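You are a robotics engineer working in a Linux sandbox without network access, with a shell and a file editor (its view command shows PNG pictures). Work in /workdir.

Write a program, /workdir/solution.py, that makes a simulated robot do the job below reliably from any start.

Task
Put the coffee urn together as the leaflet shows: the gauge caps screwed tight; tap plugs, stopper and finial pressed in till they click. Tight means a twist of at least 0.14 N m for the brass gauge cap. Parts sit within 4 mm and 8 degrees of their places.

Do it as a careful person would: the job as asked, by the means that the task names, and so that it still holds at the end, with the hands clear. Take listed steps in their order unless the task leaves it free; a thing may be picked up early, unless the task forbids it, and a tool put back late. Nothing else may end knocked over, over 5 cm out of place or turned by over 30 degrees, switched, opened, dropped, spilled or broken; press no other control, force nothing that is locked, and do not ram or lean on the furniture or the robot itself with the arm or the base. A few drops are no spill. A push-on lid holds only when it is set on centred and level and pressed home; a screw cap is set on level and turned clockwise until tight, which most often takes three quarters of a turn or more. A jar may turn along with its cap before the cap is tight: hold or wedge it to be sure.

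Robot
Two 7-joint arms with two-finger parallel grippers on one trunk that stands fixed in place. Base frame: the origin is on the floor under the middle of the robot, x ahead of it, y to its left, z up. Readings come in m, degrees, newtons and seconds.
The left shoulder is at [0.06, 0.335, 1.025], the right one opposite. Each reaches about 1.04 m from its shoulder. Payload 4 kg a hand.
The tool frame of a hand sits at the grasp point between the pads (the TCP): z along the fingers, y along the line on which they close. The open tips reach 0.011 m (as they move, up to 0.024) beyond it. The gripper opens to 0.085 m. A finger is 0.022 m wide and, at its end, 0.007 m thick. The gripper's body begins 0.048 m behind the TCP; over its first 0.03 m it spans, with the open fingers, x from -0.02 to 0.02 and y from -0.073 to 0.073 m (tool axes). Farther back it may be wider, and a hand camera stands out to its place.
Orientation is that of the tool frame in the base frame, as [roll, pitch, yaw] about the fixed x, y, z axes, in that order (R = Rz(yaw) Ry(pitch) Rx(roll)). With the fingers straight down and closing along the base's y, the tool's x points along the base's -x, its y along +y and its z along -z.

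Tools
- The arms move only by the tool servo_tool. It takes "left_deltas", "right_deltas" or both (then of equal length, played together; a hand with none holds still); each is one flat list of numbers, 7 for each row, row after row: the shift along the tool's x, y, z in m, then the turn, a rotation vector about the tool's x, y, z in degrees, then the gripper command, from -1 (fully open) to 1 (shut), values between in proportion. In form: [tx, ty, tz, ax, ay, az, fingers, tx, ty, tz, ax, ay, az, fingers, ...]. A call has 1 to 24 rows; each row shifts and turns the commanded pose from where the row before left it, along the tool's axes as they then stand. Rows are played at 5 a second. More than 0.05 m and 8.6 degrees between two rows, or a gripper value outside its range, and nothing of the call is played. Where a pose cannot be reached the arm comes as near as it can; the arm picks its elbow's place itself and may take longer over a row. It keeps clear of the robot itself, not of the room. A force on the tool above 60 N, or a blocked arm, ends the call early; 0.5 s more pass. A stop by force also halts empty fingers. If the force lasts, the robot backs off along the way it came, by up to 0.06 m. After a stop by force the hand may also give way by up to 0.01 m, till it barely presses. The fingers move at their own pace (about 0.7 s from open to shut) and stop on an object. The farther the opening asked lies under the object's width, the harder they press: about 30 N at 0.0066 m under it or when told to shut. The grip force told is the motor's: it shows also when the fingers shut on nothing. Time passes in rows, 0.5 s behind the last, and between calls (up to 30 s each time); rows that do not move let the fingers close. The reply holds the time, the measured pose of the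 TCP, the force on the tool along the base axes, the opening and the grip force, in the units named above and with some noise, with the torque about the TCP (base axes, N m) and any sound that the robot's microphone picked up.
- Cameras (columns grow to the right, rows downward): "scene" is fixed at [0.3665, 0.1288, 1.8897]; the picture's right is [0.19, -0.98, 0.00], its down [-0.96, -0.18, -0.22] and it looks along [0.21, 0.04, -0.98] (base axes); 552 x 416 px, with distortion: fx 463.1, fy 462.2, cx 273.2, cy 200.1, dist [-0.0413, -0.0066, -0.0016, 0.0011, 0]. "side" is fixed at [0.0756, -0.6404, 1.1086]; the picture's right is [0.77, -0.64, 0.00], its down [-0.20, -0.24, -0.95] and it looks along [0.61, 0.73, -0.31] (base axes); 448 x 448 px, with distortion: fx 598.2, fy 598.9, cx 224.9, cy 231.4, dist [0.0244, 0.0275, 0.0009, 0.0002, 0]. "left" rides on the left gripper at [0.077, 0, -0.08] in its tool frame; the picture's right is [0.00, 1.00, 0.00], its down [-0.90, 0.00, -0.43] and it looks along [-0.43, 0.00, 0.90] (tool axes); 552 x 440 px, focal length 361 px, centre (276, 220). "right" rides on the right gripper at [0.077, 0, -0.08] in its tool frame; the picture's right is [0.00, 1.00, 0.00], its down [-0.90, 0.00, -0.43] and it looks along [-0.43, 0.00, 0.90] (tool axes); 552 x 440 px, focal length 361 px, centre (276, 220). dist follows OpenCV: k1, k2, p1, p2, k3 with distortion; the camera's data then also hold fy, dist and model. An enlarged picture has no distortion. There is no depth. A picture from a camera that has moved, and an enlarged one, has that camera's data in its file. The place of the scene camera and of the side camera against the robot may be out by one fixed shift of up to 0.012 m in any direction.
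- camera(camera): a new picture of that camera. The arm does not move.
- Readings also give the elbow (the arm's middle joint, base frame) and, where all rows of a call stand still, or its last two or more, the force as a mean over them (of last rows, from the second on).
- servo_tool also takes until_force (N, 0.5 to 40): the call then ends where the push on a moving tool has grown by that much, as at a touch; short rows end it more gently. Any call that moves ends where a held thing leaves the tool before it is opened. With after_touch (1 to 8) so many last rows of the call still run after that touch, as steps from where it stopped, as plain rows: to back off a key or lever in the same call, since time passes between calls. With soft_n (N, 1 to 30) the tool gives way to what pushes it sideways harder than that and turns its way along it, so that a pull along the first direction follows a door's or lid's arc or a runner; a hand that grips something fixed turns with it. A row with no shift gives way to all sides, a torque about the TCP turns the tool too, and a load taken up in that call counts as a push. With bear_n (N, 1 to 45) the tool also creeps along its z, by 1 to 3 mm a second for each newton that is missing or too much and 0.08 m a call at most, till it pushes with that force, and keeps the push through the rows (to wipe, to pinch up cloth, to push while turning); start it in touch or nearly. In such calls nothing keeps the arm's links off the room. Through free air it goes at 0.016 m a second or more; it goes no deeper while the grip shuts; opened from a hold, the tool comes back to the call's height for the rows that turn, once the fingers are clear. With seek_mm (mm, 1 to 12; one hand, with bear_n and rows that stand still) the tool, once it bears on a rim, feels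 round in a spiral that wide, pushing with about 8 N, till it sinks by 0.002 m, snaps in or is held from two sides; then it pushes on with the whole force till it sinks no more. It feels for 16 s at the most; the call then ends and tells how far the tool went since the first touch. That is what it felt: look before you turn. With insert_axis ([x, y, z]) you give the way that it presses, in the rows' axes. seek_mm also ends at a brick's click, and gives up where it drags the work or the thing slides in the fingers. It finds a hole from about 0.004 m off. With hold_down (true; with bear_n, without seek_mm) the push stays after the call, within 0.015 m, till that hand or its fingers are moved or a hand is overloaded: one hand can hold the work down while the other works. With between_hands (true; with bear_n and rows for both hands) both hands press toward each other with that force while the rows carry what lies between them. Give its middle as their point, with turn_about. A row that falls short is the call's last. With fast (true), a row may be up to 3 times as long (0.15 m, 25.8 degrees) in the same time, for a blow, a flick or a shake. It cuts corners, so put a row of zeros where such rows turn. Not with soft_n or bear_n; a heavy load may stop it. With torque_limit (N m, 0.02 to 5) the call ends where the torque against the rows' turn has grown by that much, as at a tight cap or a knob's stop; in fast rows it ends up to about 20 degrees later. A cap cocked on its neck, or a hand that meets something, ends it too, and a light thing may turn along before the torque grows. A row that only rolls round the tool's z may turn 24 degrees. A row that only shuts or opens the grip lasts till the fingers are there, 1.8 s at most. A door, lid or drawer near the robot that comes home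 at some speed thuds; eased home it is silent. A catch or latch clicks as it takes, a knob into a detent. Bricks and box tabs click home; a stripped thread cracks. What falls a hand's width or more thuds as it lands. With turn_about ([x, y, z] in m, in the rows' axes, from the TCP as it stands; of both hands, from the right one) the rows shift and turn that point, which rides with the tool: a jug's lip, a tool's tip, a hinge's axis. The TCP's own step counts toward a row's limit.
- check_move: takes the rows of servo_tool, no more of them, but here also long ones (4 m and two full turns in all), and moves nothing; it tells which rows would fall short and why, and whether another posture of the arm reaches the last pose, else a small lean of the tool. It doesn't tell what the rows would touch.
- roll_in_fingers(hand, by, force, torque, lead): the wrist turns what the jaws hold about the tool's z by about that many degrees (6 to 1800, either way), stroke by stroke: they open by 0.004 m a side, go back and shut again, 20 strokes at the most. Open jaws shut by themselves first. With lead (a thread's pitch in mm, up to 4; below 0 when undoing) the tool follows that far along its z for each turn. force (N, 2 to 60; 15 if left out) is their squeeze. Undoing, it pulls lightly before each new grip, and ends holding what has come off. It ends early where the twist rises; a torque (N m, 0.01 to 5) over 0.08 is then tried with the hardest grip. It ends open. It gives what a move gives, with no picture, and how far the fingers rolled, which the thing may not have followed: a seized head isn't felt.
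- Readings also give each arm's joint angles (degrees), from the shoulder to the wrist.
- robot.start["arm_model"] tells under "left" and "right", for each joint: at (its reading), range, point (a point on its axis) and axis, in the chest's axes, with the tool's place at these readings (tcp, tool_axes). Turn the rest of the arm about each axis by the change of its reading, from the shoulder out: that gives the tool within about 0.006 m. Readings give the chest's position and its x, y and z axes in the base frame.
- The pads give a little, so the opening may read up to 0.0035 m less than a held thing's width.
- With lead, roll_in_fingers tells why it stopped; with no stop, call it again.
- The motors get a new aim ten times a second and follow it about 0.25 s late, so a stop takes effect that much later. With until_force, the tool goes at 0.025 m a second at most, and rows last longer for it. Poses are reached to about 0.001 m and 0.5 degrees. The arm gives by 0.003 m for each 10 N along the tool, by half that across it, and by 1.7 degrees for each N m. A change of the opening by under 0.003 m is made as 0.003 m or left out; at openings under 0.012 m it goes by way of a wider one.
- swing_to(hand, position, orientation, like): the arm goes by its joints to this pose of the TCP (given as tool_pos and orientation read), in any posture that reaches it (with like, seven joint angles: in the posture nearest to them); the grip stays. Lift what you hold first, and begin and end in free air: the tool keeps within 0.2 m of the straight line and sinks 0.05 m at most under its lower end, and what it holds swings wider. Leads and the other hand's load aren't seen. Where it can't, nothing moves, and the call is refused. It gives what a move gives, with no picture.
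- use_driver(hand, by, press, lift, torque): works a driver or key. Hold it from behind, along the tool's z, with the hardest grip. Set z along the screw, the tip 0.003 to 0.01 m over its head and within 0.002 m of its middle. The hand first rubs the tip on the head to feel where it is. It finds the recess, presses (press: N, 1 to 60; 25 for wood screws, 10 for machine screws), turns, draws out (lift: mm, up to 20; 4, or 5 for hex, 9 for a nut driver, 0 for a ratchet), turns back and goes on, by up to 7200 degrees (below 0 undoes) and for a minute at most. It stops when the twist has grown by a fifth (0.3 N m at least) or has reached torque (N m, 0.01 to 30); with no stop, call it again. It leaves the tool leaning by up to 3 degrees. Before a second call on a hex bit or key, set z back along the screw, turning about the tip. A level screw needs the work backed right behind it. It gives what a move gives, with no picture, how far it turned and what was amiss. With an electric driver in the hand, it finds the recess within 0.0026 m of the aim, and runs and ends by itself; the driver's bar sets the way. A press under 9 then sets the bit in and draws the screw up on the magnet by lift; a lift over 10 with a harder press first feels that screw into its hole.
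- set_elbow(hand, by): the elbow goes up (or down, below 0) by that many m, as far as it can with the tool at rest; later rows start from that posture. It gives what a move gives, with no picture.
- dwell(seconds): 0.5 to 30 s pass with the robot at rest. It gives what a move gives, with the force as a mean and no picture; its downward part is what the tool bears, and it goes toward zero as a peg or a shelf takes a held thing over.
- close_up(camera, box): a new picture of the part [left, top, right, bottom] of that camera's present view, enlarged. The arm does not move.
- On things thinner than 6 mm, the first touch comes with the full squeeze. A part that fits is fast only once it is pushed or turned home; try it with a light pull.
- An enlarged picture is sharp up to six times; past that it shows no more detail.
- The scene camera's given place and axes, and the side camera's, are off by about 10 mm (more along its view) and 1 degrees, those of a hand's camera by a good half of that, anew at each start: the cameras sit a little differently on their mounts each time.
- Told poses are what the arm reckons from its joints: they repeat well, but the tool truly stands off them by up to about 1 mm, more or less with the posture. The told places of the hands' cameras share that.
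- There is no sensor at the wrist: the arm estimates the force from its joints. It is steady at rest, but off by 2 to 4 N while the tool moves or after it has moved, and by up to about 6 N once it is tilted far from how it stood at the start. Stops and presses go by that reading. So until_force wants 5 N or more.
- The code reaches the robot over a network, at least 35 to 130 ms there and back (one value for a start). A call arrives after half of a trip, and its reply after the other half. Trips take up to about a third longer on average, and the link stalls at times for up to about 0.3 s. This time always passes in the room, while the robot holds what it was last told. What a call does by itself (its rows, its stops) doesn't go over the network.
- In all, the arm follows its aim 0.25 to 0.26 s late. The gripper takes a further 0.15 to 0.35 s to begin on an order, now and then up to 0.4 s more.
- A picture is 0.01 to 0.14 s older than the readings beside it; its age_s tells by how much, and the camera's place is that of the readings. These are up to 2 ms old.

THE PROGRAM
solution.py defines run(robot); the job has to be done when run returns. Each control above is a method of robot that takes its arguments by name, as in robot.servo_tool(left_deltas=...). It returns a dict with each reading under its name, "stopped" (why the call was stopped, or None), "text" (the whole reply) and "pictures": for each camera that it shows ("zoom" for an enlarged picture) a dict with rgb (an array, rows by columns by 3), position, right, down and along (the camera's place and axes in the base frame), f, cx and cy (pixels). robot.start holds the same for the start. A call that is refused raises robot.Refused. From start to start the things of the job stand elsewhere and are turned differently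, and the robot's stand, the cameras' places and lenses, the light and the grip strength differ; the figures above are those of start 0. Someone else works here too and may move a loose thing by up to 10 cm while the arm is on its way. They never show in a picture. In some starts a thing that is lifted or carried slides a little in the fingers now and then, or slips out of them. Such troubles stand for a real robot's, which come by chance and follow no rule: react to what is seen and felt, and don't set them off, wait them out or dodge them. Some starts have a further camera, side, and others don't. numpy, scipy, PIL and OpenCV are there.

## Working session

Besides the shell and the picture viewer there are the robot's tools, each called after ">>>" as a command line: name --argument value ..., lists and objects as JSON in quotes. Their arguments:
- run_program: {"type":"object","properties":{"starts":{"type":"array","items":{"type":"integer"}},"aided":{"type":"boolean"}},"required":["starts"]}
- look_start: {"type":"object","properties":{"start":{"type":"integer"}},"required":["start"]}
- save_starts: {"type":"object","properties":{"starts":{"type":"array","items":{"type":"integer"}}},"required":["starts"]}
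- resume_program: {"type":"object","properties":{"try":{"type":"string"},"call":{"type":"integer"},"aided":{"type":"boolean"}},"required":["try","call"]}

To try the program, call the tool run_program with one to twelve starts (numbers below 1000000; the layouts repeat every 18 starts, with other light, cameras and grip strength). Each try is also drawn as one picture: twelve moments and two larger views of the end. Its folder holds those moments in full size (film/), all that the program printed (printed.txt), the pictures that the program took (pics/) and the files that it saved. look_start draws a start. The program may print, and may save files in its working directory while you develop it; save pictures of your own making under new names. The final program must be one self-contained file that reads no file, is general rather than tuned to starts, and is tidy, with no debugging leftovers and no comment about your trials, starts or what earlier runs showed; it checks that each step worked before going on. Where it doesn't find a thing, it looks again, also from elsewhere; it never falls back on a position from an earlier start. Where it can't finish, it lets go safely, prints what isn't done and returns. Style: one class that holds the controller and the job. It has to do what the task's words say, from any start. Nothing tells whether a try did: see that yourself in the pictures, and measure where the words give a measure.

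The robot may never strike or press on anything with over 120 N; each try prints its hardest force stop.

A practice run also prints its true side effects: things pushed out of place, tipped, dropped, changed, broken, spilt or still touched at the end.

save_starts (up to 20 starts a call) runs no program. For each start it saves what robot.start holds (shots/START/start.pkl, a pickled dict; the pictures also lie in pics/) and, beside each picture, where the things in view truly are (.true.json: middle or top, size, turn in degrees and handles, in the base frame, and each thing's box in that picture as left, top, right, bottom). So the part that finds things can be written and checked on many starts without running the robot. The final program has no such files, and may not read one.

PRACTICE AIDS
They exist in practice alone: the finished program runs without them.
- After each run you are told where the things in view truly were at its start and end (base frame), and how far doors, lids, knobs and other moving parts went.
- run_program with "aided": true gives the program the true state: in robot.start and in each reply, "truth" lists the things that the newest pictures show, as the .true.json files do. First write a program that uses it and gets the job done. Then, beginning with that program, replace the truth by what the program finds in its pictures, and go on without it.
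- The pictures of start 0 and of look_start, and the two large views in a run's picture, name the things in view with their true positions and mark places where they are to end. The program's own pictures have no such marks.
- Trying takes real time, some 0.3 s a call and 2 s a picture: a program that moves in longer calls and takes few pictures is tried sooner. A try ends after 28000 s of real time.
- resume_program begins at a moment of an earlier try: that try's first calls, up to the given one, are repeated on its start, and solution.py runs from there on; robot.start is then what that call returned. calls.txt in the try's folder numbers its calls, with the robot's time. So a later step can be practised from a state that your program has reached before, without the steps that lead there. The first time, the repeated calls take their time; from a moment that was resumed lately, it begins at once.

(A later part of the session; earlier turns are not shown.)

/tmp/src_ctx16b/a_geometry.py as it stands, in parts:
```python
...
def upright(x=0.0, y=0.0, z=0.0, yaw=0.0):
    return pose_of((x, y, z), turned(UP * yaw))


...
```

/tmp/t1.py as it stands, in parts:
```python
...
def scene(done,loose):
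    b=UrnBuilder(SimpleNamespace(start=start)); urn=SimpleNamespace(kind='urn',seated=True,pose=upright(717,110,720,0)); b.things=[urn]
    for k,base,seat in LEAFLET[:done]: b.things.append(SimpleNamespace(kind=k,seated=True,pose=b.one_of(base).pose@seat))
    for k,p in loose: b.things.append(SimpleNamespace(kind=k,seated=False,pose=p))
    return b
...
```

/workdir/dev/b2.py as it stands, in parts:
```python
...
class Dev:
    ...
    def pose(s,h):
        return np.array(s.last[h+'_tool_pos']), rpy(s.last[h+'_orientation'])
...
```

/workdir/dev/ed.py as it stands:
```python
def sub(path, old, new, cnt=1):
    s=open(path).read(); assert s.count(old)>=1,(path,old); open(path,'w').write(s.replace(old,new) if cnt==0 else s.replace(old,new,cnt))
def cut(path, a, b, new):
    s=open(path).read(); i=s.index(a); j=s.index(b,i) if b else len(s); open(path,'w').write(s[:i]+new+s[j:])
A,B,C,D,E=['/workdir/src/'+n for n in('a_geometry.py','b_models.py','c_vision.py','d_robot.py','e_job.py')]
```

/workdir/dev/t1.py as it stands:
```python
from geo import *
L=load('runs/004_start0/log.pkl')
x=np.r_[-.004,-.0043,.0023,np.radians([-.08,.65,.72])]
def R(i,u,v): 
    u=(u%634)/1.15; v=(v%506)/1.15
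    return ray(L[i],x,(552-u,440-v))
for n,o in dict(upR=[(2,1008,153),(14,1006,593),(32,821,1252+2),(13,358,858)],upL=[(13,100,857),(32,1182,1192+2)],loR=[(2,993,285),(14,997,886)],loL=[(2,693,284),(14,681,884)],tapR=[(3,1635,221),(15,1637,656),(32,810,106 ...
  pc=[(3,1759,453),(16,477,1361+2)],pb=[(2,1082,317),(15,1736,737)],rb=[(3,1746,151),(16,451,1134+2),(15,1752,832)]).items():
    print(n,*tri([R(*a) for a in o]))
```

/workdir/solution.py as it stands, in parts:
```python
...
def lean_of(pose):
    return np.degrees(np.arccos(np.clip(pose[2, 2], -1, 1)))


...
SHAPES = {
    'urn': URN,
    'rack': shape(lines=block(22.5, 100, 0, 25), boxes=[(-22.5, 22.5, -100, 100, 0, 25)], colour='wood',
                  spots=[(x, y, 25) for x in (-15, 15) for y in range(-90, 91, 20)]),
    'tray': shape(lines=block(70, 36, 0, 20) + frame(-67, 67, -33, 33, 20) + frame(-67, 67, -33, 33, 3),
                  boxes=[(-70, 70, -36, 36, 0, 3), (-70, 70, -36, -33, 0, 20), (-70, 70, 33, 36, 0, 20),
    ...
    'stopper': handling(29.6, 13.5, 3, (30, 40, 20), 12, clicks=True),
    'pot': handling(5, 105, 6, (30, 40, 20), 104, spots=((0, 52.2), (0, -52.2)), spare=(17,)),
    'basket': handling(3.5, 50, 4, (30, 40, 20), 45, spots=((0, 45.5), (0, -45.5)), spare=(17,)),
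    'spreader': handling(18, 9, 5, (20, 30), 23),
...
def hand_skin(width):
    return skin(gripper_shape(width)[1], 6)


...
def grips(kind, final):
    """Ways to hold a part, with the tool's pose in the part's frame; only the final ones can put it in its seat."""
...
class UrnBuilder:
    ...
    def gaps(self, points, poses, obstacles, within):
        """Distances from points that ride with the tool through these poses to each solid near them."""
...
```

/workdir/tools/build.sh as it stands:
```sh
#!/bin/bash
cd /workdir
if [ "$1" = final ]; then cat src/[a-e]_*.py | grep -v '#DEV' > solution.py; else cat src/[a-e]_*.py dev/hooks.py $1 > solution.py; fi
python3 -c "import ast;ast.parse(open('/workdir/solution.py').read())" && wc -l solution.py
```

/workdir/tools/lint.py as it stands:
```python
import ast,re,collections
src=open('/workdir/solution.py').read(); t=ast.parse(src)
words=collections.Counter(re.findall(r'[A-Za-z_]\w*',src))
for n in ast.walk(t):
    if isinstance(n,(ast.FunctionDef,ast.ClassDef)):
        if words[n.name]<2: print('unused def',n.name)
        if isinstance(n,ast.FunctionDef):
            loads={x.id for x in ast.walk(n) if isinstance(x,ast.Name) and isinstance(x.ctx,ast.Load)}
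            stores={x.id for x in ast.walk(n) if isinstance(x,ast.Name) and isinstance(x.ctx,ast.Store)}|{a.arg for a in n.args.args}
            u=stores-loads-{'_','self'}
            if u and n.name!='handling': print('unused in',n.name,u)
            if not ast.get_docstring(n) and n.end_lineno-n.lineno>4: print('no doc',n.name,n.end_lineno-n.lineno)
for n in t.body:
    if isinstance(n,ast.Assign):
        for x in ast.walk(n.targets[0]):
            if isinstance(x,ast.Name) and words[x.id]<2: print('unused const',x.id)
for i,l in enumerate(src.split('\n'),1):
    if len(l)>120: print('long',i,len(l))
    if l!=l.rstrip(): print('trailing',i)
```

```bash
cd /workdir; cat src/e_job.py
```

```text
    # ------------------------------------------------------------ planning

    def cheapest(self, hand, part, grip, options, load=False):
        """The best of the options, once reach and room along each way from the part into free air are counted in."""
        for option in options:
            option.cost += self.strain(hand, option.way)
        best, obstacles, least = SimpleNamespace(cost=np.inf), self.obstacles(part), -2.5 if self.held else 0.3
        for option in sorted(options, key=lambda option: option.cost):
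            if option.cost >= best.cost:
                break
            way, opened = option.way, hand_skin(round(option.opening))
            if self.gaps(opened, way[:1], obstacles, 1).min() < least:
                continue
            first, *later = [between(a, b, 12) for a, b in zip(way, way[1:])]
            later = sum(later, []) + [shifted(way[-1], UP * rise) for rise in range(30, 240, 30)]
            gaps = np.r_[self.gaps(hand_skin(round(grip.width)), way[:1], obstacles, 7),
                         self.gaps(opened, way[:1] + first + later, obstacles, 7)]
            if gaps.min() < least:
                continue
            if load:
                carried = [shifted(pose, option.lift) @ inverse(grip.pose) for pose in first * option.slanted + later]
                if self.gaps(skin_of(part.kind), carried, obstacles, 1).min() < -1:
                    continue
            option.cost += (np.maximum(7 - gaps, 0) ** 2).sum() / 6
            best = min(best, option, key=lambda option: option.cost)
        return best

    def plan_pick(self, hand, part, grip, home=None):
        """The way from the grasp into free air, with the opening and the part's pose that go with it.

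        An oblong part is taken so that it needs little turning to get the tool to its home pose.
        """
        how, wide, options = HANDLING[part.kind], part.kind in WIDE, []
        narrowest, obstacles = hand_skin(round(grip.width + how.spare[-1])), self.obstacles(part)
        for pose in spins(part.kind, part.pose):
            grasp = pose @ grip.pose
            askew = 0 if wide else abs(grasp[2, 1])
            if grasp[2, 2] > -0.4 or askew > 0.35 or self.gaps(narrowest, [grasp], obstacles, 1).min() < 0:
                continue
            turn = gap_between(grasp, home)[1] if home is not None and part.kind in OBLONG else 0
            off, back = how.lift * (pose[:3, 2] if wide else UP), np.cross(grasp[:3, 1], UP)
            retreats = [(0, 0 * back), (3, 35 * back), (4, 70 * back)]
            if how.slide:
                retreats.append((9, self.way_out(part.kind)))
            routes = [(cost, off, off + UP * 15 + retreat, False) for cost, retreat in retreats]
            routes += [(10, -25 * grasp[:3, 2], -length * grasp[:3, 2], True) for length in (60, 110) if not wide]
            for (cost, near, far, slanted), (rank, spare) in itertools.product(routes, enumerate(how.spare)):
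                options.append(SimpleNamespace(
                    cost=cost + 2 * rank + 40 * askew + turn / 25, pose=pose, opening=grip.width + spare,
                    way=[grasp, shifted(grasp, near), shifted(grasp, far)], lift=how.lift * UP - off, slanted=slanted))
        return self.cheapest(hand, part, grip, options, load=True)

    def plan_place(self, hand, part, grip, base, seat):
        """The way from the seat back into free air, with the opening and the seat as turned for this hand."""
        how, options = HANDLING[part.kind], []
        for pose in spins(part.kind, seat):
            home = base.pose @ pose @ grip.pose
            way = [home, shifted(home, UP * (how.entry + 5))]
            way.append(shifted(way[-1], self.way_out(part.kind)))
            if home[2, 2] < 0.2:
                options.append(SimpleNamespace(cost=0, way=way, opening=grip.width + how.spare[-1], seat=pose))
        return self.cheapest(hand, part, grip, options)

    def plan_set_down(self, hand, part, grip):
        """The way up from the roomiest place on the hand's half of the table, with the part as upright as can be."""
        spots = np.array([(x, MIDDLE + y * SIDES[hand]) for x in range(560, 681, 20) for y in range(140, 381, 20)])
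        others = [thing for thing in self.things if thing is not part]
        others += [thing for thing in self.set_aside if self.missing(thing.kind)]
        taken = np.vstack([apply(thing.pose, skin_of(thing.kind)[::3]) for thing in others])
        room = np.linalg.norm(spots[:, None] - taken[:, :2], axis=2).min(1)
        spot = spots[np.argmax(np.minimum(room, 110) - 0.02 * np.linalg.norm(spots - spots.mean(0), axis=1))]
        options = []
        for (lean, rest), yaw in itertools.product(rests(part.kind), range(0, 360, 20)):
            down = upright(*spot, self.table, yaw) @ rest @ grip.pose
            next_grasp = pose_of((*spot, self.table + 50), hand_axes(yaw, 90 - lean))
            if downward(down):
                cost = lean / 2 + (min(self.strain(hand, [next_grasp]), 40) if 0 < lean < 180 else 0)
                options.append(SimpleNamespace(cost=cost, way=[down, shifted(down, UP * 40)],
                                               opening=grip.width + HANDLING[part.kind].spare[-1]))
        return self.cheapest(hand, part, grip, options)

    def way_out(self, kind):
        """From just over a part's entry to where the way up is free."""
        slide = HANDLING[kind].slide
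        return -slide * self.one_of('urn').pose[:3, 0] if slide else UP * 18

    def best_plan(self, parts, base=None, seat=None):
        """Which of these like parts to take, with which hand and how: for the seat, if given, or else for the table."""
        plans, final = [], seat is not None
        holds = sorted(grips(parts[0].kind, final), key=lambda grip: grip.cost)
        for grip, part, hand in itertools.product(holds, parts, SIDES):
            if grip.cost >= min((plan.cost for plan in plans), default=np.inf) or len(plans) > 11:
                break
            if (part.pose[1, 3] - MIDDLE) * SIDES[hand] < -120:
                continue
            if final:
                end = self.plan_place(hand, part, grip, base, seat)
                plan = self.plan_pick(hand, part, grip, end.way[0]) if end.cost < np.inf else end
            else:
                plan = self.plan_pick(hand, part, grip)
                end = self.plan_set_down(hand, part, grip) if plan.cost < np.inf else plan
            cost = grip.cost + plan.cost + end.cost
            if cost < np.inf:
                plans.append(altered(plan, cost=cost, hand=hand, part=part, grip=grip, final=final))
        return min(plans, key=lambda plan: plan.cost, default=None)

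    def plan_clearing(self, parts):
        """How to take away a loose neighbour that keeps the hands from these parts, if there is one."""
        def distance(thing):
            return min(gap_between(thing.pose, part.pose)[0] for part in parts) - radius_of(thing.kind)

        known = self.things
        neighbours = [thing for thing in known if not thing.seated and thing.kind not in ('rack', *RACK_FEET)
                      and all(thing is not part for part in parts) and distance(thing) < 160]
        for neighbour in sorted(neighbours, key=distance)[:3]:
            self.things = [thing for thing in self.things if thing is not neighbour]
            if self.best_plan(parts):
                self.things = known
                return self.best_plan([neighbour])
        self.things = known
        return None

    def plan(self, kind, base, seat):
        """What to take next: a loose part for its seat, or for a better place on the table, or else its neighbour."""
        parts = [part for part in self.loose(kind) if gap_between(part.pose, base.pose @ seat)[0] < 20]
        parts = parts or self.loose(kind)
        plan = self.best_plan(parts, base, seat) or self.best_plan(parts) or self.plan_clearing(parts)
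        if plan is None:
            for part in self.loose(kind):
                self.forget(part)
            raise RuntimeError(f'there is no room to take the {kind}')
        return plan

    # ------------------------------------------------------------ taking a part

    def loose(self, kind):
        return [thing for thing in self.things if thing.kind == kind and not thing.seated]

    def find(self, kind, seat, attempt):
        """Makes sure that a loose part of this kind is known and still there, looking from more places if need be."""
        side = self.loose(kind)[0].pose[1, 3] if self.loose(kind) else self.last_seen[kind]
        hands = sorted(SIDES, key=lambda hand: -SIDES[hand] * (side - MIDDLE))
        if kind in self.fallen and self.missing(kind) and abs(self.last_seen[kind] - seat[1, 3]) < 100:
            self.search_seat(hands[0], kind, seat)
            if any(gap_between(part.pose, seat)[0] < 15 for part in self.loose(kind)):
                return
        numbers = np.roll(range(len(VIEWPOINTS)), -(attempt // 2))
        for some in (numbers[:2], numbers[2:]):
            for hand, number in itertools.product(hands, some):
                view = self.overview(hand, number)
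                self.take_stock(view)
                if self.missing(kind) and (kind in self.fallen or not self.loose(kind)):
                    self.search_fallen(view, kind)
                if self.loose(kind):
                    return
        raise LookupError(f'the {kind} is nowhere to be seen')

    def pick(self, plan):
        """Takes a part as planned, after a last look at where it is."""
        hand, part, grip = plan.hand, plan.part, plan.grip
        self.note('pick', part.kind, hand, plan.cost, plan.opening, yaw_of(plan.pose), lean_of(grip.pose))  #DEV
        if lean_of(part.pose) > 10 or not plan.final: self.note('!', 'lean', lean_of(part.pose), 'final', plan.final, 'w', grip.width, 'world', 180 - lean_of(plan.way[0]))  #DEV
        self.fingers[hand] = plan.opening
        self.travel(hand, plan.way[-1])
        view = self.look(hand)
        pose, quality = self.follow(view, part, 5)
        self.note('before', pose[:3, 3] - part.pose[:3, 3], quality, self.true(part.kind, pose))  #DEV
        if quality < 0.6 * SURE[part.kind]:
            part.pose, quality = self.follow(view, part, 16)
            if quality < 1.3 * SURE[part.kind]:
                self.forget(part)
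            raise RuntimeError(f'the {part.kind} is not where it was')
        if part.kind == 'cap':
            reverse, rival = self.settle(view, part, flipped('cap', pose), 2)
            if rival > quality + 0.08:
                part.pose = reverse
                raise RuntimeError('the cap lies the other way round')
        way, part.pose = [pose @ inverse(part.pose) @ step for step in plan.way], pose
        self.go(hand, way[1], step=15)
        self.move(hand, way[0], step=10, until_force=8)
        grasp = self.tool(hand)
        if gap_between(grasp, way[0])[0] < 3:
            self.set_fingers(hand, grip.squeeze)
        if not self.grips_something(hand) or abs(self.width(hand) - grip.width + 0.3) > grip.slack:
            self.set_fingers(hand, plan.opening)
            self.move(hand, *way[1:], step=12)
            self.awkward.append((hand, way[-1]))
            self.forget(part, fallen=True)
            raise RuntimeError(f'the fingers did not get round the {part.kind}')
        part.in_hand = inverse(grasp) @ way[0] @ inverse(grip.pose)
        part.in_hand[1, 3] = inverse(grip.pose)[1, 3]
        perched = part.kind == 'seal' and pose[2, 3] > self.table + 150  # On the end of a glass it may sit askew.
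        part.hand, part.grip, part.final, self.held = hand, grip, plan.final and not perched, part
        lifted = [shifted(step, plan.lift) for step in way[1:]]
        if self.move(hand, *lifted, step=12)['stopped']:
            self.move(hand, lifted[-1], step=12, until_force=10)
        self.check_grip(self.look(hand))

    def check_grip(self, view):
        """Makes sure that the part is still in the fingers, and measures how it sits there."""
        part = self.held
        form, known = SHAPES[part.kind], view.tool @ part.in_hand
        if not self.grips_something(part.hand):
            part.pose, self.held = known, None
            self.forget(part, fallen=True)
            raise RuntimeError(f'the {part.kind} has slipped out of the fingers')
        if part.grip.squeeze:
            form = warped(form, np.diag([1, self.width(part.hand) / part.grip.width, 1, 1]))
        if part.final:
            pose, quality = fit_in_fingers(view, form, known, self.obstacles(), part.kind in WIDE)
            self.mark(view, SHAPES[part.kind], pose, self.obstacles(), quality)  #DEV
            self.note('grip', quality, self.true(part.kind, pose))  #DEV
            if gap_between(known, pose)[0] > 2: self.note('slid', (inverse(known) @ pose)[:3, 3], gap_between(known, pose)[1])  #DEV
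            if quality > 0.3:
                part.in_hand = inverse(view.tool) @ pose
            elif quality < 0.24 and part.kind in WIDE:
                part.final = False
                raise RuntimeError(f'the {part.kind} hangs askew in the fingers')

    def set_down(self):
        """Sets the held part down on the table, to be searched for and taken anew."""
        part, hand = self.held, self.held.hand
        plan = self.plan_set_down(hand, part, altered(part.grip, pose=inverse(part.in_hand)))
        if plan.cost == np.inf:
            raise RuntimeError(f'there is no room to set the {part.kind} down')
        down, above = plan.way
        above = shifted(above, UP * (self.table - apply(down, self.load())[:, 2].min()))
        self.travel(hand, above)
        self.awkward.append((hand, above))
        self.move(hand, shifted(down, UP * 12), shifted(down, -UP), step=8, until_force=6)
        self.ease_off(hand)
        self.set_fingers(hand, plan.opening)
        part.pose, self.held = down @ part.in_hand, None
        self.note('!', 'set down', lean_of(part.pose), 180 - lean_of(down), self.true(part.kind, part.pose))  #DEV
        self.forget(part, fallen=True)
        self.set_aside.append(part)
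        self.move(hand, above, step=12)

    # ------------------------------------------------------------ putting it in

    def remeasure(self, view, base, spot):
        """Measures anew, round a spot, the thing that a part goes on; tells whether it is still about there."""
        if share_in_sight(view, SHAPES[base.kind], base.pose, self.in_front_of(view, base)) < 0.22:
            return True
        pose, quality = self.settle(view, base, base.pose, 3, spot, by_colour=False)
        for depth in (-3, 3, -6, 6) if quality < 0.48 else ():
            other, rival = self.settle(view, base, shifted(base.pose, UP * depth), 5, spot, by_colour=False)
            if rival > quality + 0.1:
                pose, quality = other, rival
        self.note('base', base.kind, apply(pose, spot) - apply(base.pose, spot), yaw_of(pose), quality)  #DEV
        if quality > 0.38:
            self.carry_along(base, pose)
        return quality > 0.38

    def check_base(self, view, base, seat):
        """Makes sure that the thing that a part goes on is still in its place."""
        if not self.remeasure(view, base, seat[:3, 3]):
            if base.kind != 'urn':
                self.forget(base, fallen=True)
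            raise RuntimeError(f'the {base.kind} is not to be seen where it was')

    def place(self, base, seat):
        """Brings the held part into its seat on the base and lets it go."""
        part, hand, how = self.held, self.held.hand, HANDLING[self.held.kind]
        plan = self.plan_place(hand, part, altered(part.grip, pose=inverse(part.in_hand)), base, seat)
        if plan.cost == np.inf:
            part.final = False
            raise RuntimeError(f'there is no room to put the {part.kind} in as it is held')

        def above(height, aside=(0, 0, 0)):
            home = base.pose @ plan.seat
            home = upright(*home[:3, 3] - how.short * base.pose[:3, 0], yaw_of(home))
            return shifted(home, UP * height + aside) @ inverse(part.in_hand)

        def look():
            view = self.look(hand)
            self.check_grip(view)
            self.check_base(view, base, plan.seat)

        self.note('place', plan.cost, yaw_of(plan.seat))  #DEV
        self.travel(hand, plan.way[-1])
        look()
        outside = self.way_out(part.kind) * (how.slide > 0)
        try:
            if how.slide:
                self.go(hand, above(how.entry + 6, outside), step=10)
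            for aside in TRIES_ASIDE:
                self.go(hand, above(how.entry + 6, aside + 0.6 * outside), step=10, until_force=10)
                look()
                self.go(hand, above(how.entry + 4, aside), step=10, until_force=10)
                if (self.slip_on if how.squeeze else self.insert)(part, above(0, aside)):
                    break
                self.move(hand, above(how.entry + 6, aside), step=10, until_force=10)
                self.aims[hand] = None
            else:
                part.final = False
                raise RuntimeError(f'the {part.kind} does not go into its seat')
            if how.short > 0:
                self.move(hand, shifted(self.tool(hand), (how.short + 1.5) * base.pose[:3, 0]), step=2, until_force=6)
            self.set_fingers(hand, plan.opening)
            if how.squeeze and self.sticks(part, above(0)):
                part.final = False
                raise RuntimeError(f'the {part.kind} got stuck on the end of the glass')
        except RuntimeError:
            self.leave(hand, part.kind, above(how.entry + 6)[2, 3] - self.tool(hand)[2, 3])
            raise
        part.pose, part.seated, self.held = base.pose @ plan.seat, True, None
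        self.leave(hand, part.kind)

    def slip_on(self, seal, home):
        """Lets the squeezed seal round out on the end of the glass and slides it down from there."""
        how = HANDLING[seal.kind]
        self.move(seal.hand, shifted(home, UP * (how.entry + 0.5)), step=2)
        self.set_fingers(seal.hand, how.width - 2.2)
        self.move(seal.hand, shifted(home, UP * 0.5), step=1.5, until_force=25)
        self.ease_off(seal.hand)
        self.note('height', 0.0, self.true(seal.kind, self.tool(seal.hand) @ seal.in_hand))  #DEV
        return True

    def sticks(self, seal, home):
        """Feels whether a seal that was let go has stayed above its seat; if so, draws it off the glass."""
        hand, how = seal.hand, HANDLING[seal.kind]
        opening = self.fingers[hand]
        self.move(hand, shifted(home, UP * 10), step=4)
        self.set_fingers(hand, 14.5)
        stuck = self.grips_something(hand) and self.width(hand) > 14
        self.note('!' if stuck else 'free', self.width(hand), self.true(seal.kind, home @ seal.in_hand))  #DEV
        self.set_fingers(hand, opening)
        if stuck:
            self.move(hand, shifted(home, UP * 5.5), step=4, until_force=8)
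            self.set_fingers(hand, 15.5)
            self.move(hand, shifted(home, UP * (how.entry + 4)), step=5)
            self.set_fingers(hand, how.squeeze - 1)
        return stuck

    def insert(self, part, home):
        """Lowers the tool from just over the part's guides to its home pose; tells whether the part went in."""
        hand, how = part.hand, HANDLING[part.kind]

        def height():
            return self.tool(hand)[2, 3] - home[2, 3]

        self.clicked = False
        for _ in range(3):
            levels = [level for level in (how.entry - 8, 17) if 2 < level < min(how.entry, height()) - 5]
            for level in levels + [-1.5]:
                if self.move(hand, shifted(home, UP * level), step=8, until_force=8)['stopped']:
                    break
            self.note('height', height(), self.true(part.kind, self.tool(hand) @ part.in_hand))  #DEV
            before = height()
            if before < (7 if how.clicks else 3) or self.clicked or how.slide or part.kind == 'glass' and before > 85:
                break
            self.feel_for_hole(hand)
            if height() > before - 1.5:
                break
            home[:2, 3] = self.tool(hand)[:2, 3]
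        # A part that has slid down or sagged in the fingers arrives early.
        arrived = height() < (3.5 if part.kind in WIDE and part.kind != 'tray' else min(how.entry - 1, 12))
        for force in (22, 36):
            if arrived and how.clicks and not self.clicked:
                self.move(hand, shifted(home, -UP * 28), step=4, until_force=force)
        self.ease_off(hand)
        return self.clicked if how.clicks else arrived

    def leave(self, hand, kind, lift=24):
        """Draws the hand back from a part's seat."""
        lifted = shifted(self.tool(hand), UP * lift)
        self.move(hand, lifted, self.within_reach(hand, shifted(lifted, self.way_out(kind))), step=12)

    def inspect(self, hand, part):
        """The pose of a part near its seat as measured from two viewpoints, and how well they bear it out."""
        first = self.look(hand)
        if part.kind in WIDE:
            self.remeasure(first, self.one_of('urn'), UP * 198)
        pose, quality = self.settle(first, part, part.pose, 4)
        raised = shifted(self.tool(hand), UP * 15)
        self.move(hand, raised, shifted(raised, 110 * np.cross(raised[:3, 1], UP)))
        second = self.look(hand)
        pose, support = triangulate(first, second, SHAPES[part.kind], pose, np.arange(-3, 13), self.obstacles(part))
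        self.mark(second, SHAPES[part.kind], pose, self.obstacles(part), support)  #DEV
        self.note('seated', part.kind, pose[:3, 3] - part.pose[:3, 3], quality, support, self.true(part.kind, pose, True))  #DEV
        return pose, (quality + support) / 2

    def sits(self, part):
        """Whether a part that was let go shows in its seat."""
        urn, tray = self.one_of('urn'), self.one_of('tray')
        if part.kind == 'grid':
            return grid_sits(self.look(part.hand), tray.pose, part.pose, self.obstacles(part, tray))
        if part.kind == 'tray':
            view = self.view_of_urn(part.hand)
            self.remeasure(view, urn, (-150, 0, 4))
            pose, quality = self.settle(view, part, part.pose, 10)
            distance, angle = gap_between(pose, part.pose)
            self.note('seated', part.kind, (inverse(urn.pose) @ pose)[:3, 3], quality, self.true(part.kind, pose, True))  #DEV
            part.pose = pose
            return quality > SURE['tray'] and distance < 3.3 and angle < 4
        pose, quality = self.inspect(part.hand, part)
        perched = part.kind == 'seal' and pose[2, 3] > part.pose[2, 3] + 3.5
        off_centre = part.kind in WIDE and np.hypot(*(pose - urn.pose)[:2, 3]) > 3.2
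        part.pose[:2, 3] = pose[:2, 3]
        return quality > SURE_SEATED and not perched and not off_centre

    def roll(self, hand, degrees):
        """Turns a cap on its thread; gives the degrees rolled and whether the twist rose to the torque."""
        reply = self.call('roll_in_fingers', hand=hand, by=degrees, force=20, torque=CAP_TORQUE,
                          lead=np.sign(degrees) * CAP_PITCH)
        self.aims[hand] = None
        self.trace(hand, None, reply)  #DEV
        rolled = re.search(r'fingers rolled: -?([\d.]+)', reply['text'])
        return np.sign(degrees) * float(rolled[1] if rolled else 0), 'rose to the torque' in reply['text']

    def tighten(self, cap, attempt):
        """Screws a cap that rests on its neck down until the twist rises."""
        urn = self.one_of('urn')
        seat = min((upright(*at, 204 + tip_of(28)) for at in GAUGES),
                   key=lambda seat: gap_between(urn.pose @ seat, cap.pose)[0])

        def above(height):
            return pose_of(apply(urn.pose @ seat, UP * height), hand_axes(0, 0))

        hand = min(SIDES, key=lambda hand: self.strain(hand, [above(40)]))
        if attempt:
            self.check_urn(hand)
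        self.fingers[hand] = 40
        self.travel(hand, above(40))
        self.check_base(self.look(hand), urn, inverse(urn.pose) @ cap.pose)
        try:
            self.go(hand, above(20), step=15)
            self.go(hand, above(0), step=10, until_force=8)
            for _ in range(3):
                rolled, tight = self.roll(hand, 1500)
                cap.rolled += rolled
                if tight:
                    break
            if tight and cap.rolled < CAP_LEAST_TURN:
                self.roll(hand, -cap.rolled - 60)
                cap.rolled = 0
                raise RuntimeError('the cap sits cocked on its thread')
            if not tight:
                raise RuntimeError('the cap does not get tight')
        finally:
            self.set_fingers(hand, 42)
            self.leave(hand, 'cap')
        cap.pose = shifted(cap.pose, -UP * CAP_TRAVEL)

    # ------------------------------------------------------------ the job

    def check_urn(self, hand):
        """Looks whether the urn still stands where it did, and finds it anew if not."""
        urn, view = self.one_of('urn'), self.overview(hand, 1)
        if self.settle(view, urn, urn.pose, 2)[1] < 0.4:
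            self.carry_along(urn, self.find_urn(view))

    @staticmethod
    def lies_in(part, seat):
        """Whether a round part that needs no pressing and cannot jam was found right in its seat."""
        plain = not HANDLING[part.kind].clicks and part.kind not in (*OBLONG, 'seal')
        x, y, z = (part.pose - seat)[:3, 3]
        return plain and np.hypot(x, y) < 2.2 and abs(z) < 3.5 and lean_of(part.pose) < 3

    def put_in(self, kind, base_kind, seat, attempt):
        """One attempt at a step of the leaflet, going on from wherever the last one ended."""
        if self.missing(base_kind) or self.loose(base_kind):
            if self.held:
                self.set_down()
            self.persist(8, self.put_in, *next(step for step in LEAFLET if step[0] == base_kind))
        base = self.one_of(base_kind)
        if self.held is None:
            self.find(kind, base.pose @ seat, attempt)
            for part in self.loose(kind):
                if self.lies_in(part, base.pose @ seat):
                    self.note('!', 'lies in its seat', self.true(kind, part.pose, True))  #DEV
                    part.seated = True
                    return part
            plan = self.plan(kind, base, seat)
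            if kind in ('tray', 'pot'):  # The urn is out of sight while these go in.
                if attempt:
                    self.check_urn(plan.hand)
                self.check_base(self.view_of_urn(plan.hand), base, seat)
            self.pick(plan)
        else:
            self.check_grip(self.look(self.held.hand))
            if self.held.final:
                self.check_urn(self.held.hand)
        part = self.held
        if not part.final:
            self.set_down()
            if part.kind != kind:
                self.things.append(part)
                raise RuntimeError(f'the {part.kind} had to make room for the {kind}')
            raise RuntimeError(f'the {kind} has to be taken anew')
        self.place(base, seat)
        try:
            if self.sits(part):
                return part
            raise RuntimeError(f'the {kind} does not sit as it should')
        except RuntimeError:
            self.forget(part, fallen=True)
            raise

    def persist(self, attempts, step, *arguments):
        """Does a step, and tries again where it fails; the step is told how many attempts went before."""
        for attempt in range(attempts):
            try:
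                return step(*arguments, attempt)
            except RuntimeError as trouble:
                if attempt == attempts - 1:
                    raise
                print(f'Trying again: {trouble}.')

    def prepare(self, hand, _attempt):
        """Calibrates a hand's camera and finds the parts on its half of the table."""
        self.park(hand)
        self.calibrate_camera(hand)
        self.take_stock(self.overview(hand))

    def assemble(self, steps):
        """Works through the steps, striking off each one that is done."""
        self.park('right')
        for hand in SIDES:
            self.persist(3, self.prepare, hand)
        for hand, number in itertools.product(reversed(SIDES), (2, 1)):
            if any(self.missing(kind) for kind in SURE):
                self.take_stock(self.overview(hand, number))
        while steps:
            self.awkward = []
            part = self.persist(20, self.put_in, *steps[0])
            if part.kind == 'cap':
                part.rolled = 0
                self.persist(3, self.tighten, part)
            steps.pop(0)

    def withdraw(self, hand, _attempt):
        """Sets down what the hand still holds and takes it clear."""
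        if self.held and self.held.hand == hand and self.grips_something(hand):
            self.set_down()
        self.park(hand)

    def build(self):
        """Does the whole job, tells what is not done if it has to stop, and takes the hands clear."""
        steps = list(LEAFLET)
        try:
            self.assemble(steps)
            print('The coffee urn is put together.')
        except Exception as trouble:
            if not isinstance(trouble, (RuntimeError, LookupError)) or isinstance(trouble, (KeyError, IndexError)): print(traceback.format_exc())  #DEV
            print(f'Stopped: {trouble}. Not done: {", ".join(kind for kind, _, _ in steps)}.')
        for hand in SIDES:
            try:
                self.persist(3, self.withdraw, hand)
            except RuntimeError as trouble:
                print(f'The {hand} hand is not clear: {trouble}.')


def run(robot):
    UrnBuilder(robot).build()
```

```bash
cd /workdir; sed -n 112,128p src/b_models.py; sed -n 160,290p src/b_models.py
```

```text
         'stopper': (66, 90, 180), 'pot': (85,), 'basket': (79,), 'finial': (80,)}


def handling(width, low, back, tilts, entry, spots=((0, 0),), spare=(13, 7), lift=25, slide=0, short=0,
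             clicks=False, squeeze=0):
    """How a part is held and put in, in its own frame.

    The fingers close along its y on a spot of this width; the pads' lowest corner is at the height
    low, so far back from the spot. The hand's tilts and spare openings are listed best first. The
    part comes free after the lift, and meets its seat's guides at the entry height; where there is
    no room above the seat, it slides in from so far in front. It is let down so far short of its
    seat, and then pushed home. A soft part is squeezed only to the given opening.
    """
    return SimpleNamespace(**locals())


HANDLING = {
GRIP_SLACK = 2.2
TRIES_ASIDE = [(0, 0, 0), (0, 0, 0), (-2, 0, 0), (2, 0, 0), (0, 2, 0), (0, -2, 0)]
CAP_TRAVEL = 4
CAP_LEAST_TURN = 500
CAP_PITCH = 1.5
CAP_TORQUE = 0.28

TABLE = SimpleNamespace(x=(490, 960), y=(-350, 680), z=720)
LEAFLET_STAND = shape(boxes=[(0, 10, -225, 225, 0, 290)]), pose_of((865, 510, TABLE.z), turned((0, 34, 0)))
MIDDLE = 110
SHOULDERS = {'left': np.array([60, 335, 1025]), 'right': np.array([60, -335, 1025])}
SIDES = {'left': 1, 'right': -1}
EASY_POSTURE = [0, 20, 0, 100, 0, 50, 0]
FREE_HEIGHT = 1120

# Viewpoints over a hand's half of the table: x, distance from the middle, height, heading and tilt.
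VIEWPOINTS = [(600, 275, 490, 0, 30), (620, 0, 500, 0, 30), (760, 260, 460, 0, 25), (660, 400, 440, -60, 40),
              (520, 250, 440, 0, 25), (780, 60, 480, -10, 32)]

# The loose things in the order of the search, and the likeness from which each is taken as found.
SURE = {'grid': 0.6, 'basket': 0.5, 'pot': 0.42, 'lid': 0.38, 'spreader': 0.27, 'tray': 0.38, 'rack': 0.38,
        'blue plug': 0.29, 'red plug': 0.29, 'glass': 0.17, 'stopper': 0.45, 'cap': 0.4, 'finial': 0.5, 'seal': 0.45}
# The same for a part that may lie in any way, for one that has dropped into its seat, and for one that was put there.
SURE_FALLEN = {**dict.fromkeys(SURE, 0.3), 'glass': 0.17, 'seal': 0.42, 'pot': 0.43}
SURE_DROPPED_IN = {**SURE, 'glass': 0.28, 'pot': 0.5}
SURE_SEATED = 0.22
RIVALS = {'cap': [('finial', -0.15)], 'finial': [('cap', 0.15)]}


@functools.lru_cache(maxsize=None)
def hand_skin(width):
    return skin(gripper_shape(width)[1], 6)


@functools.lru_cache(maxsize=None)
def skin_of(kind):
    return skin(SHAPES[kind], 5)


@functools.lru_cache(maxsize=None)
def middle_of(kind):
    return UP * skin_of(kind)[:, 2].max() / 2


@functools.lru_cache(maxsize=None)
def radius_of(kind):
    return np.linalg.norm(skin_of(kind) - middle_of(kind), axis=1).max()


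def search_step(kind):
    """The step (mm) of a first search for a part that may lie in any way."""
    return 2.8 if kind == 'glass' else np.clip(radius_of(kind) / 9, 2.2, 4.5)


def orientations(kind):
    """Rotations that cover the ways in which a part may lie, near enough to one another for a first search."""
    apart = np.degrees(2.4 * search_step(kind) / radius_of(kind))
    most, tilt = (30, 15) if kind in FLAT else (90 if kind in REVERSIBLE else 180, apart)
    for lean in np.linspace(0, most, int(np.ceil(most / tilt)) + 1):
        for heading in np.linspace(0, 2 * np.pi, 1 + int(360 * np.sin(np.radians(lean)) / tilt), endpoint=False):
            for spin in np.arange(0, 180, apart) if kind in OBLONG else [0]:
                yield turned((lean * np.cos(heading), lean * np.sin(heading), 0)) @ turned(UP * spin)


@functools.lru_cache(maxsize=None)
def rests(kind):
    """The leans and poses in which a part rests on a level floor, with its middle over the origin."""
    found = []
    for lean, spin in itertools.product((0, *LEANS.get(kind, ())), (0, 180)):
        rotation = turned((0, lean, 0)) @ turned(UP * spin)
        position = -rotation[0] @ middle_of(kind), 0, -(skin_of(kind) @ rotation[2]).min()
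        found.append((lean, pose_of(position, rotation)))
    return found


def swing_of(kind, pose):
    """The turn about the vertical (degrees) that moves a part's ends by a millimetre; zero if no turn shows."""
    if kind not in OBLONG and abs(pose[2, 2]) > 0.95:
        return 0.0
    return np.degrees(1 / np.hypot(*pose[:2, :3] @ (skin_of(kind) - middle_of(kind)).T).max())


def flipped(kind, pose):
    return nudged(pose, (0, 0, 0, 0, 180, 0), middle_of(kind))


def spins(kind, pose):
    """The poses in which a part looks the same as in this one."""
    poses = [pose]
    if kind in REVERSIBLE and lean_of(pose) > 45:
        poses.append(flipped(kind, pose))
    return [pose @ upright(yaw=yaw) for pose in poses for yaw in range(0, 360, 180 if kind in OBLONG else 15)]


def passing_holds(kind):
    """Holds just for moving a small part: cost, the tool's axes, the spot, the width there and how much it may differ.

    A round part may also be held askew, where it turns in the closing fingers.
    """
    for rank, (height, width, turn) in enumerate(PASSING_HOLDS[kind]):
        for tilt in range(-180, 180, 15) if turn != ENDWAYS or kind in OBLONG else (90,):
            yield 6 * rank, turned(turn) @ hand_axes(0, tilt), UP * height, width, GRIP_SLACK
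    for skew, tilt in itertools.product((-66, -45, -22, 22, 45, 66), (90, 65, 115)):
        axes, middle = turned((skew, 0, 0)) @ hand_axes(0, tilt), middle_of(kind)
        span = (skin_of(kind) - middle) @ axes[:, 1]
        if kind not in RACK_FEET:
            yield 25, axes, middle + axes[:, 1] * (span.min() + span.max()) / 2, np.ptp(span), 14


def grips(kind, final):
    """Ways to hold a part, with the tool's pose in the part's frame; only the final ones can put it in its seat."""
    how = HANDLING[kind]

    def grip(cost, axes, spot, on_pad, width=how.width, slack=GRIP_SLACK):
        pose = pose_of(spot - axes @ np.add(on_pad, UP * tip_of(width)), axes)
        return SimpleNamespace(cost=cost, pose=pose, width=width, slack=np.inf if how.squeeze else slack,
                               squeeze=how.squeeze if width == how.width else 0)

    for rank, tilt in enumerate(how.tilts):
        for x, y in how.spots:
            yield grip(1.5 * rank, hand_axes(0, tilt), (x - how.back, y, how.low), (-11, 0, 0))
    for cost, depth in () if kind in WIDE else ((40, 7), (43, 4.3), (46, 1.5)):
        for tilt in (90, 75) if final else ():
            yield grip(cost + (90 - tilt) / 5, hand_axes(0, tilt), UP * (how.low + 11), -UP * depth)
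        for (extra, axes, spot, *size), edge in () if final else itertools.product(passing_holds(kind), (0, -1, 1)):
            lean = min((lean for lean, rest in rests(kind) if downward(rest[:3, :3] @ axes)), default=np.inf)
            yield grip(cost + extra + lean / 2 + 7 * abs(edge), axes, spot, (7.5 * edge, 0, -depth), *size)
```

```bash
cd /workdir; cat > /tmp/ed4.py <<'EOF'
exec(open('/workdir/dev/ed.py').read())
sub(B,"""             clicks=False, squeeze=0):""","""             clicks=False, squeeze=0, steep=()):""")
sub(B,"""    seat, and then pushed home. A soft part is squeezed only to the given opening.
""","""    seat, and then pushed home. A soft part is squeezed only to the given opening. The steep tilts
    serve only to fetch it from where the others do not reach.
""")
sub(B,"""spots=((0, 52.2), (0, -52.2)), spare=(17,)),""","""spots=((0, 52.2), (0, -52.2)), spare=(17,), steep=(50, 56)),""")
sub(B,"""spots=((0, 45.5), (0, -45.5)), spare=(17,)),""","""spots=((0, 45.5), (0, -45.5)), spare=(17,), steep=(50, 56)),""")
sub(B,"""    for rank, tilt in enumerate(how.tilts):
""","""    for rank, tilt in enumerate(how.tilts + (() if final else how.steep)):
""")
EOF
python3 /tmp/ed4.py; tools/build.sh final; awk 'length>120{print FILENAME": "FNR}' solution.py
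cat > /tmp/t3.py <<'EOF'
exec(open('/tmp/t1.py').read().split('import sys')[0])
b=scene(11,[])
for k in ('pot','basket'):
  for g in grips(k,False):
    if g.pose[1,3]<0: continue
    print(k,round(180-lean_of(g.pose)),['%.1f'%b.gaps(hand_skin(round(g.width+s)),[g.pose],[(SHAPES[k],np.eye(4))],30).min() for s in (17,)])
EOF
python3 /tmp/t3.py; timeout 300 python3 /tmp/t1.py pot
```

```text
1946 solution.py
pot 30 ['-615.3']
pot 40 ['-615.3']
pot 20 ['-615.4']
pot 50 ['-615.3']
pot 56 ['-615.3']
basket 30 ['-670.4']
basket 40 ['-670.4']
basket 20 ['-670.5']
basket 50 ['-670.4']
basket 56 ['-670.4']
221 84 -> pot left False cost 12 t 1 | 
221 90 -> pot left False cost 10 t 1 | 
221 96 -> pot left False cost 10 t 1 | 
221 104 -> pot left True cost 14 t 0 | 
```

```bash
cd /workdir; cat > /tmp/t3.py <<'EOF'
exec(open('/tmp/t1.py').read().split('import sys')[0])
b=scene(11,[]); P=upright(600,400,900)
for k in ('pot','basket'):
  for g in grips(k,False):
    if g.pose[1,3]<0: continue
    print(k,round(180-lean_of(g.pose)),['%.1f'%b.gaps(hand_skin(round(g.width+s)),[P@g.pose],[(SHAPES[k],P)],30).min() for s in (17,)])
EOF
python3 /tmp/t3.py; timeout 300 python3 /tmp/t1.py seal; python3 tools/lint.py
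```

```text
pot 30 ['2.2']
pot 40 ['2.2']
pot 20 ['2.2']
pot 50 ['2.3']
pot 56 ['0.6']
basket 30 ['2.1']
basket 40 ['2.1']
basket 20 ['2.0']
basket 50 ['2.1']
basket 56 ['2.1']
227 -157 -> pot left False cost 0 t 34 | to [580. 330. 720.] | 227 -157 -> seal left True cost 74 t 2 | 
227 -67 -> pot left False cost 0 t 15 | to [580. 330. 720.] | 227 -67 -> seal left True cost 70 t 1 | 
no doc pose_of 5
unused def run
no doc residuals 5
unused def __init__
no doc __init__ 15
unused in prepare {'_attempt'}
unused in withdraw {'_attempt'}
```

```bash
cd /workdir; cp -r src /tmp/src_ctx17; cp solution.py /tmp/solution_ctx17.py; python3 -c "import ast;ast.parse(open('solution.py').read())"; grep -c DEV solution.py
```

```text
0
```

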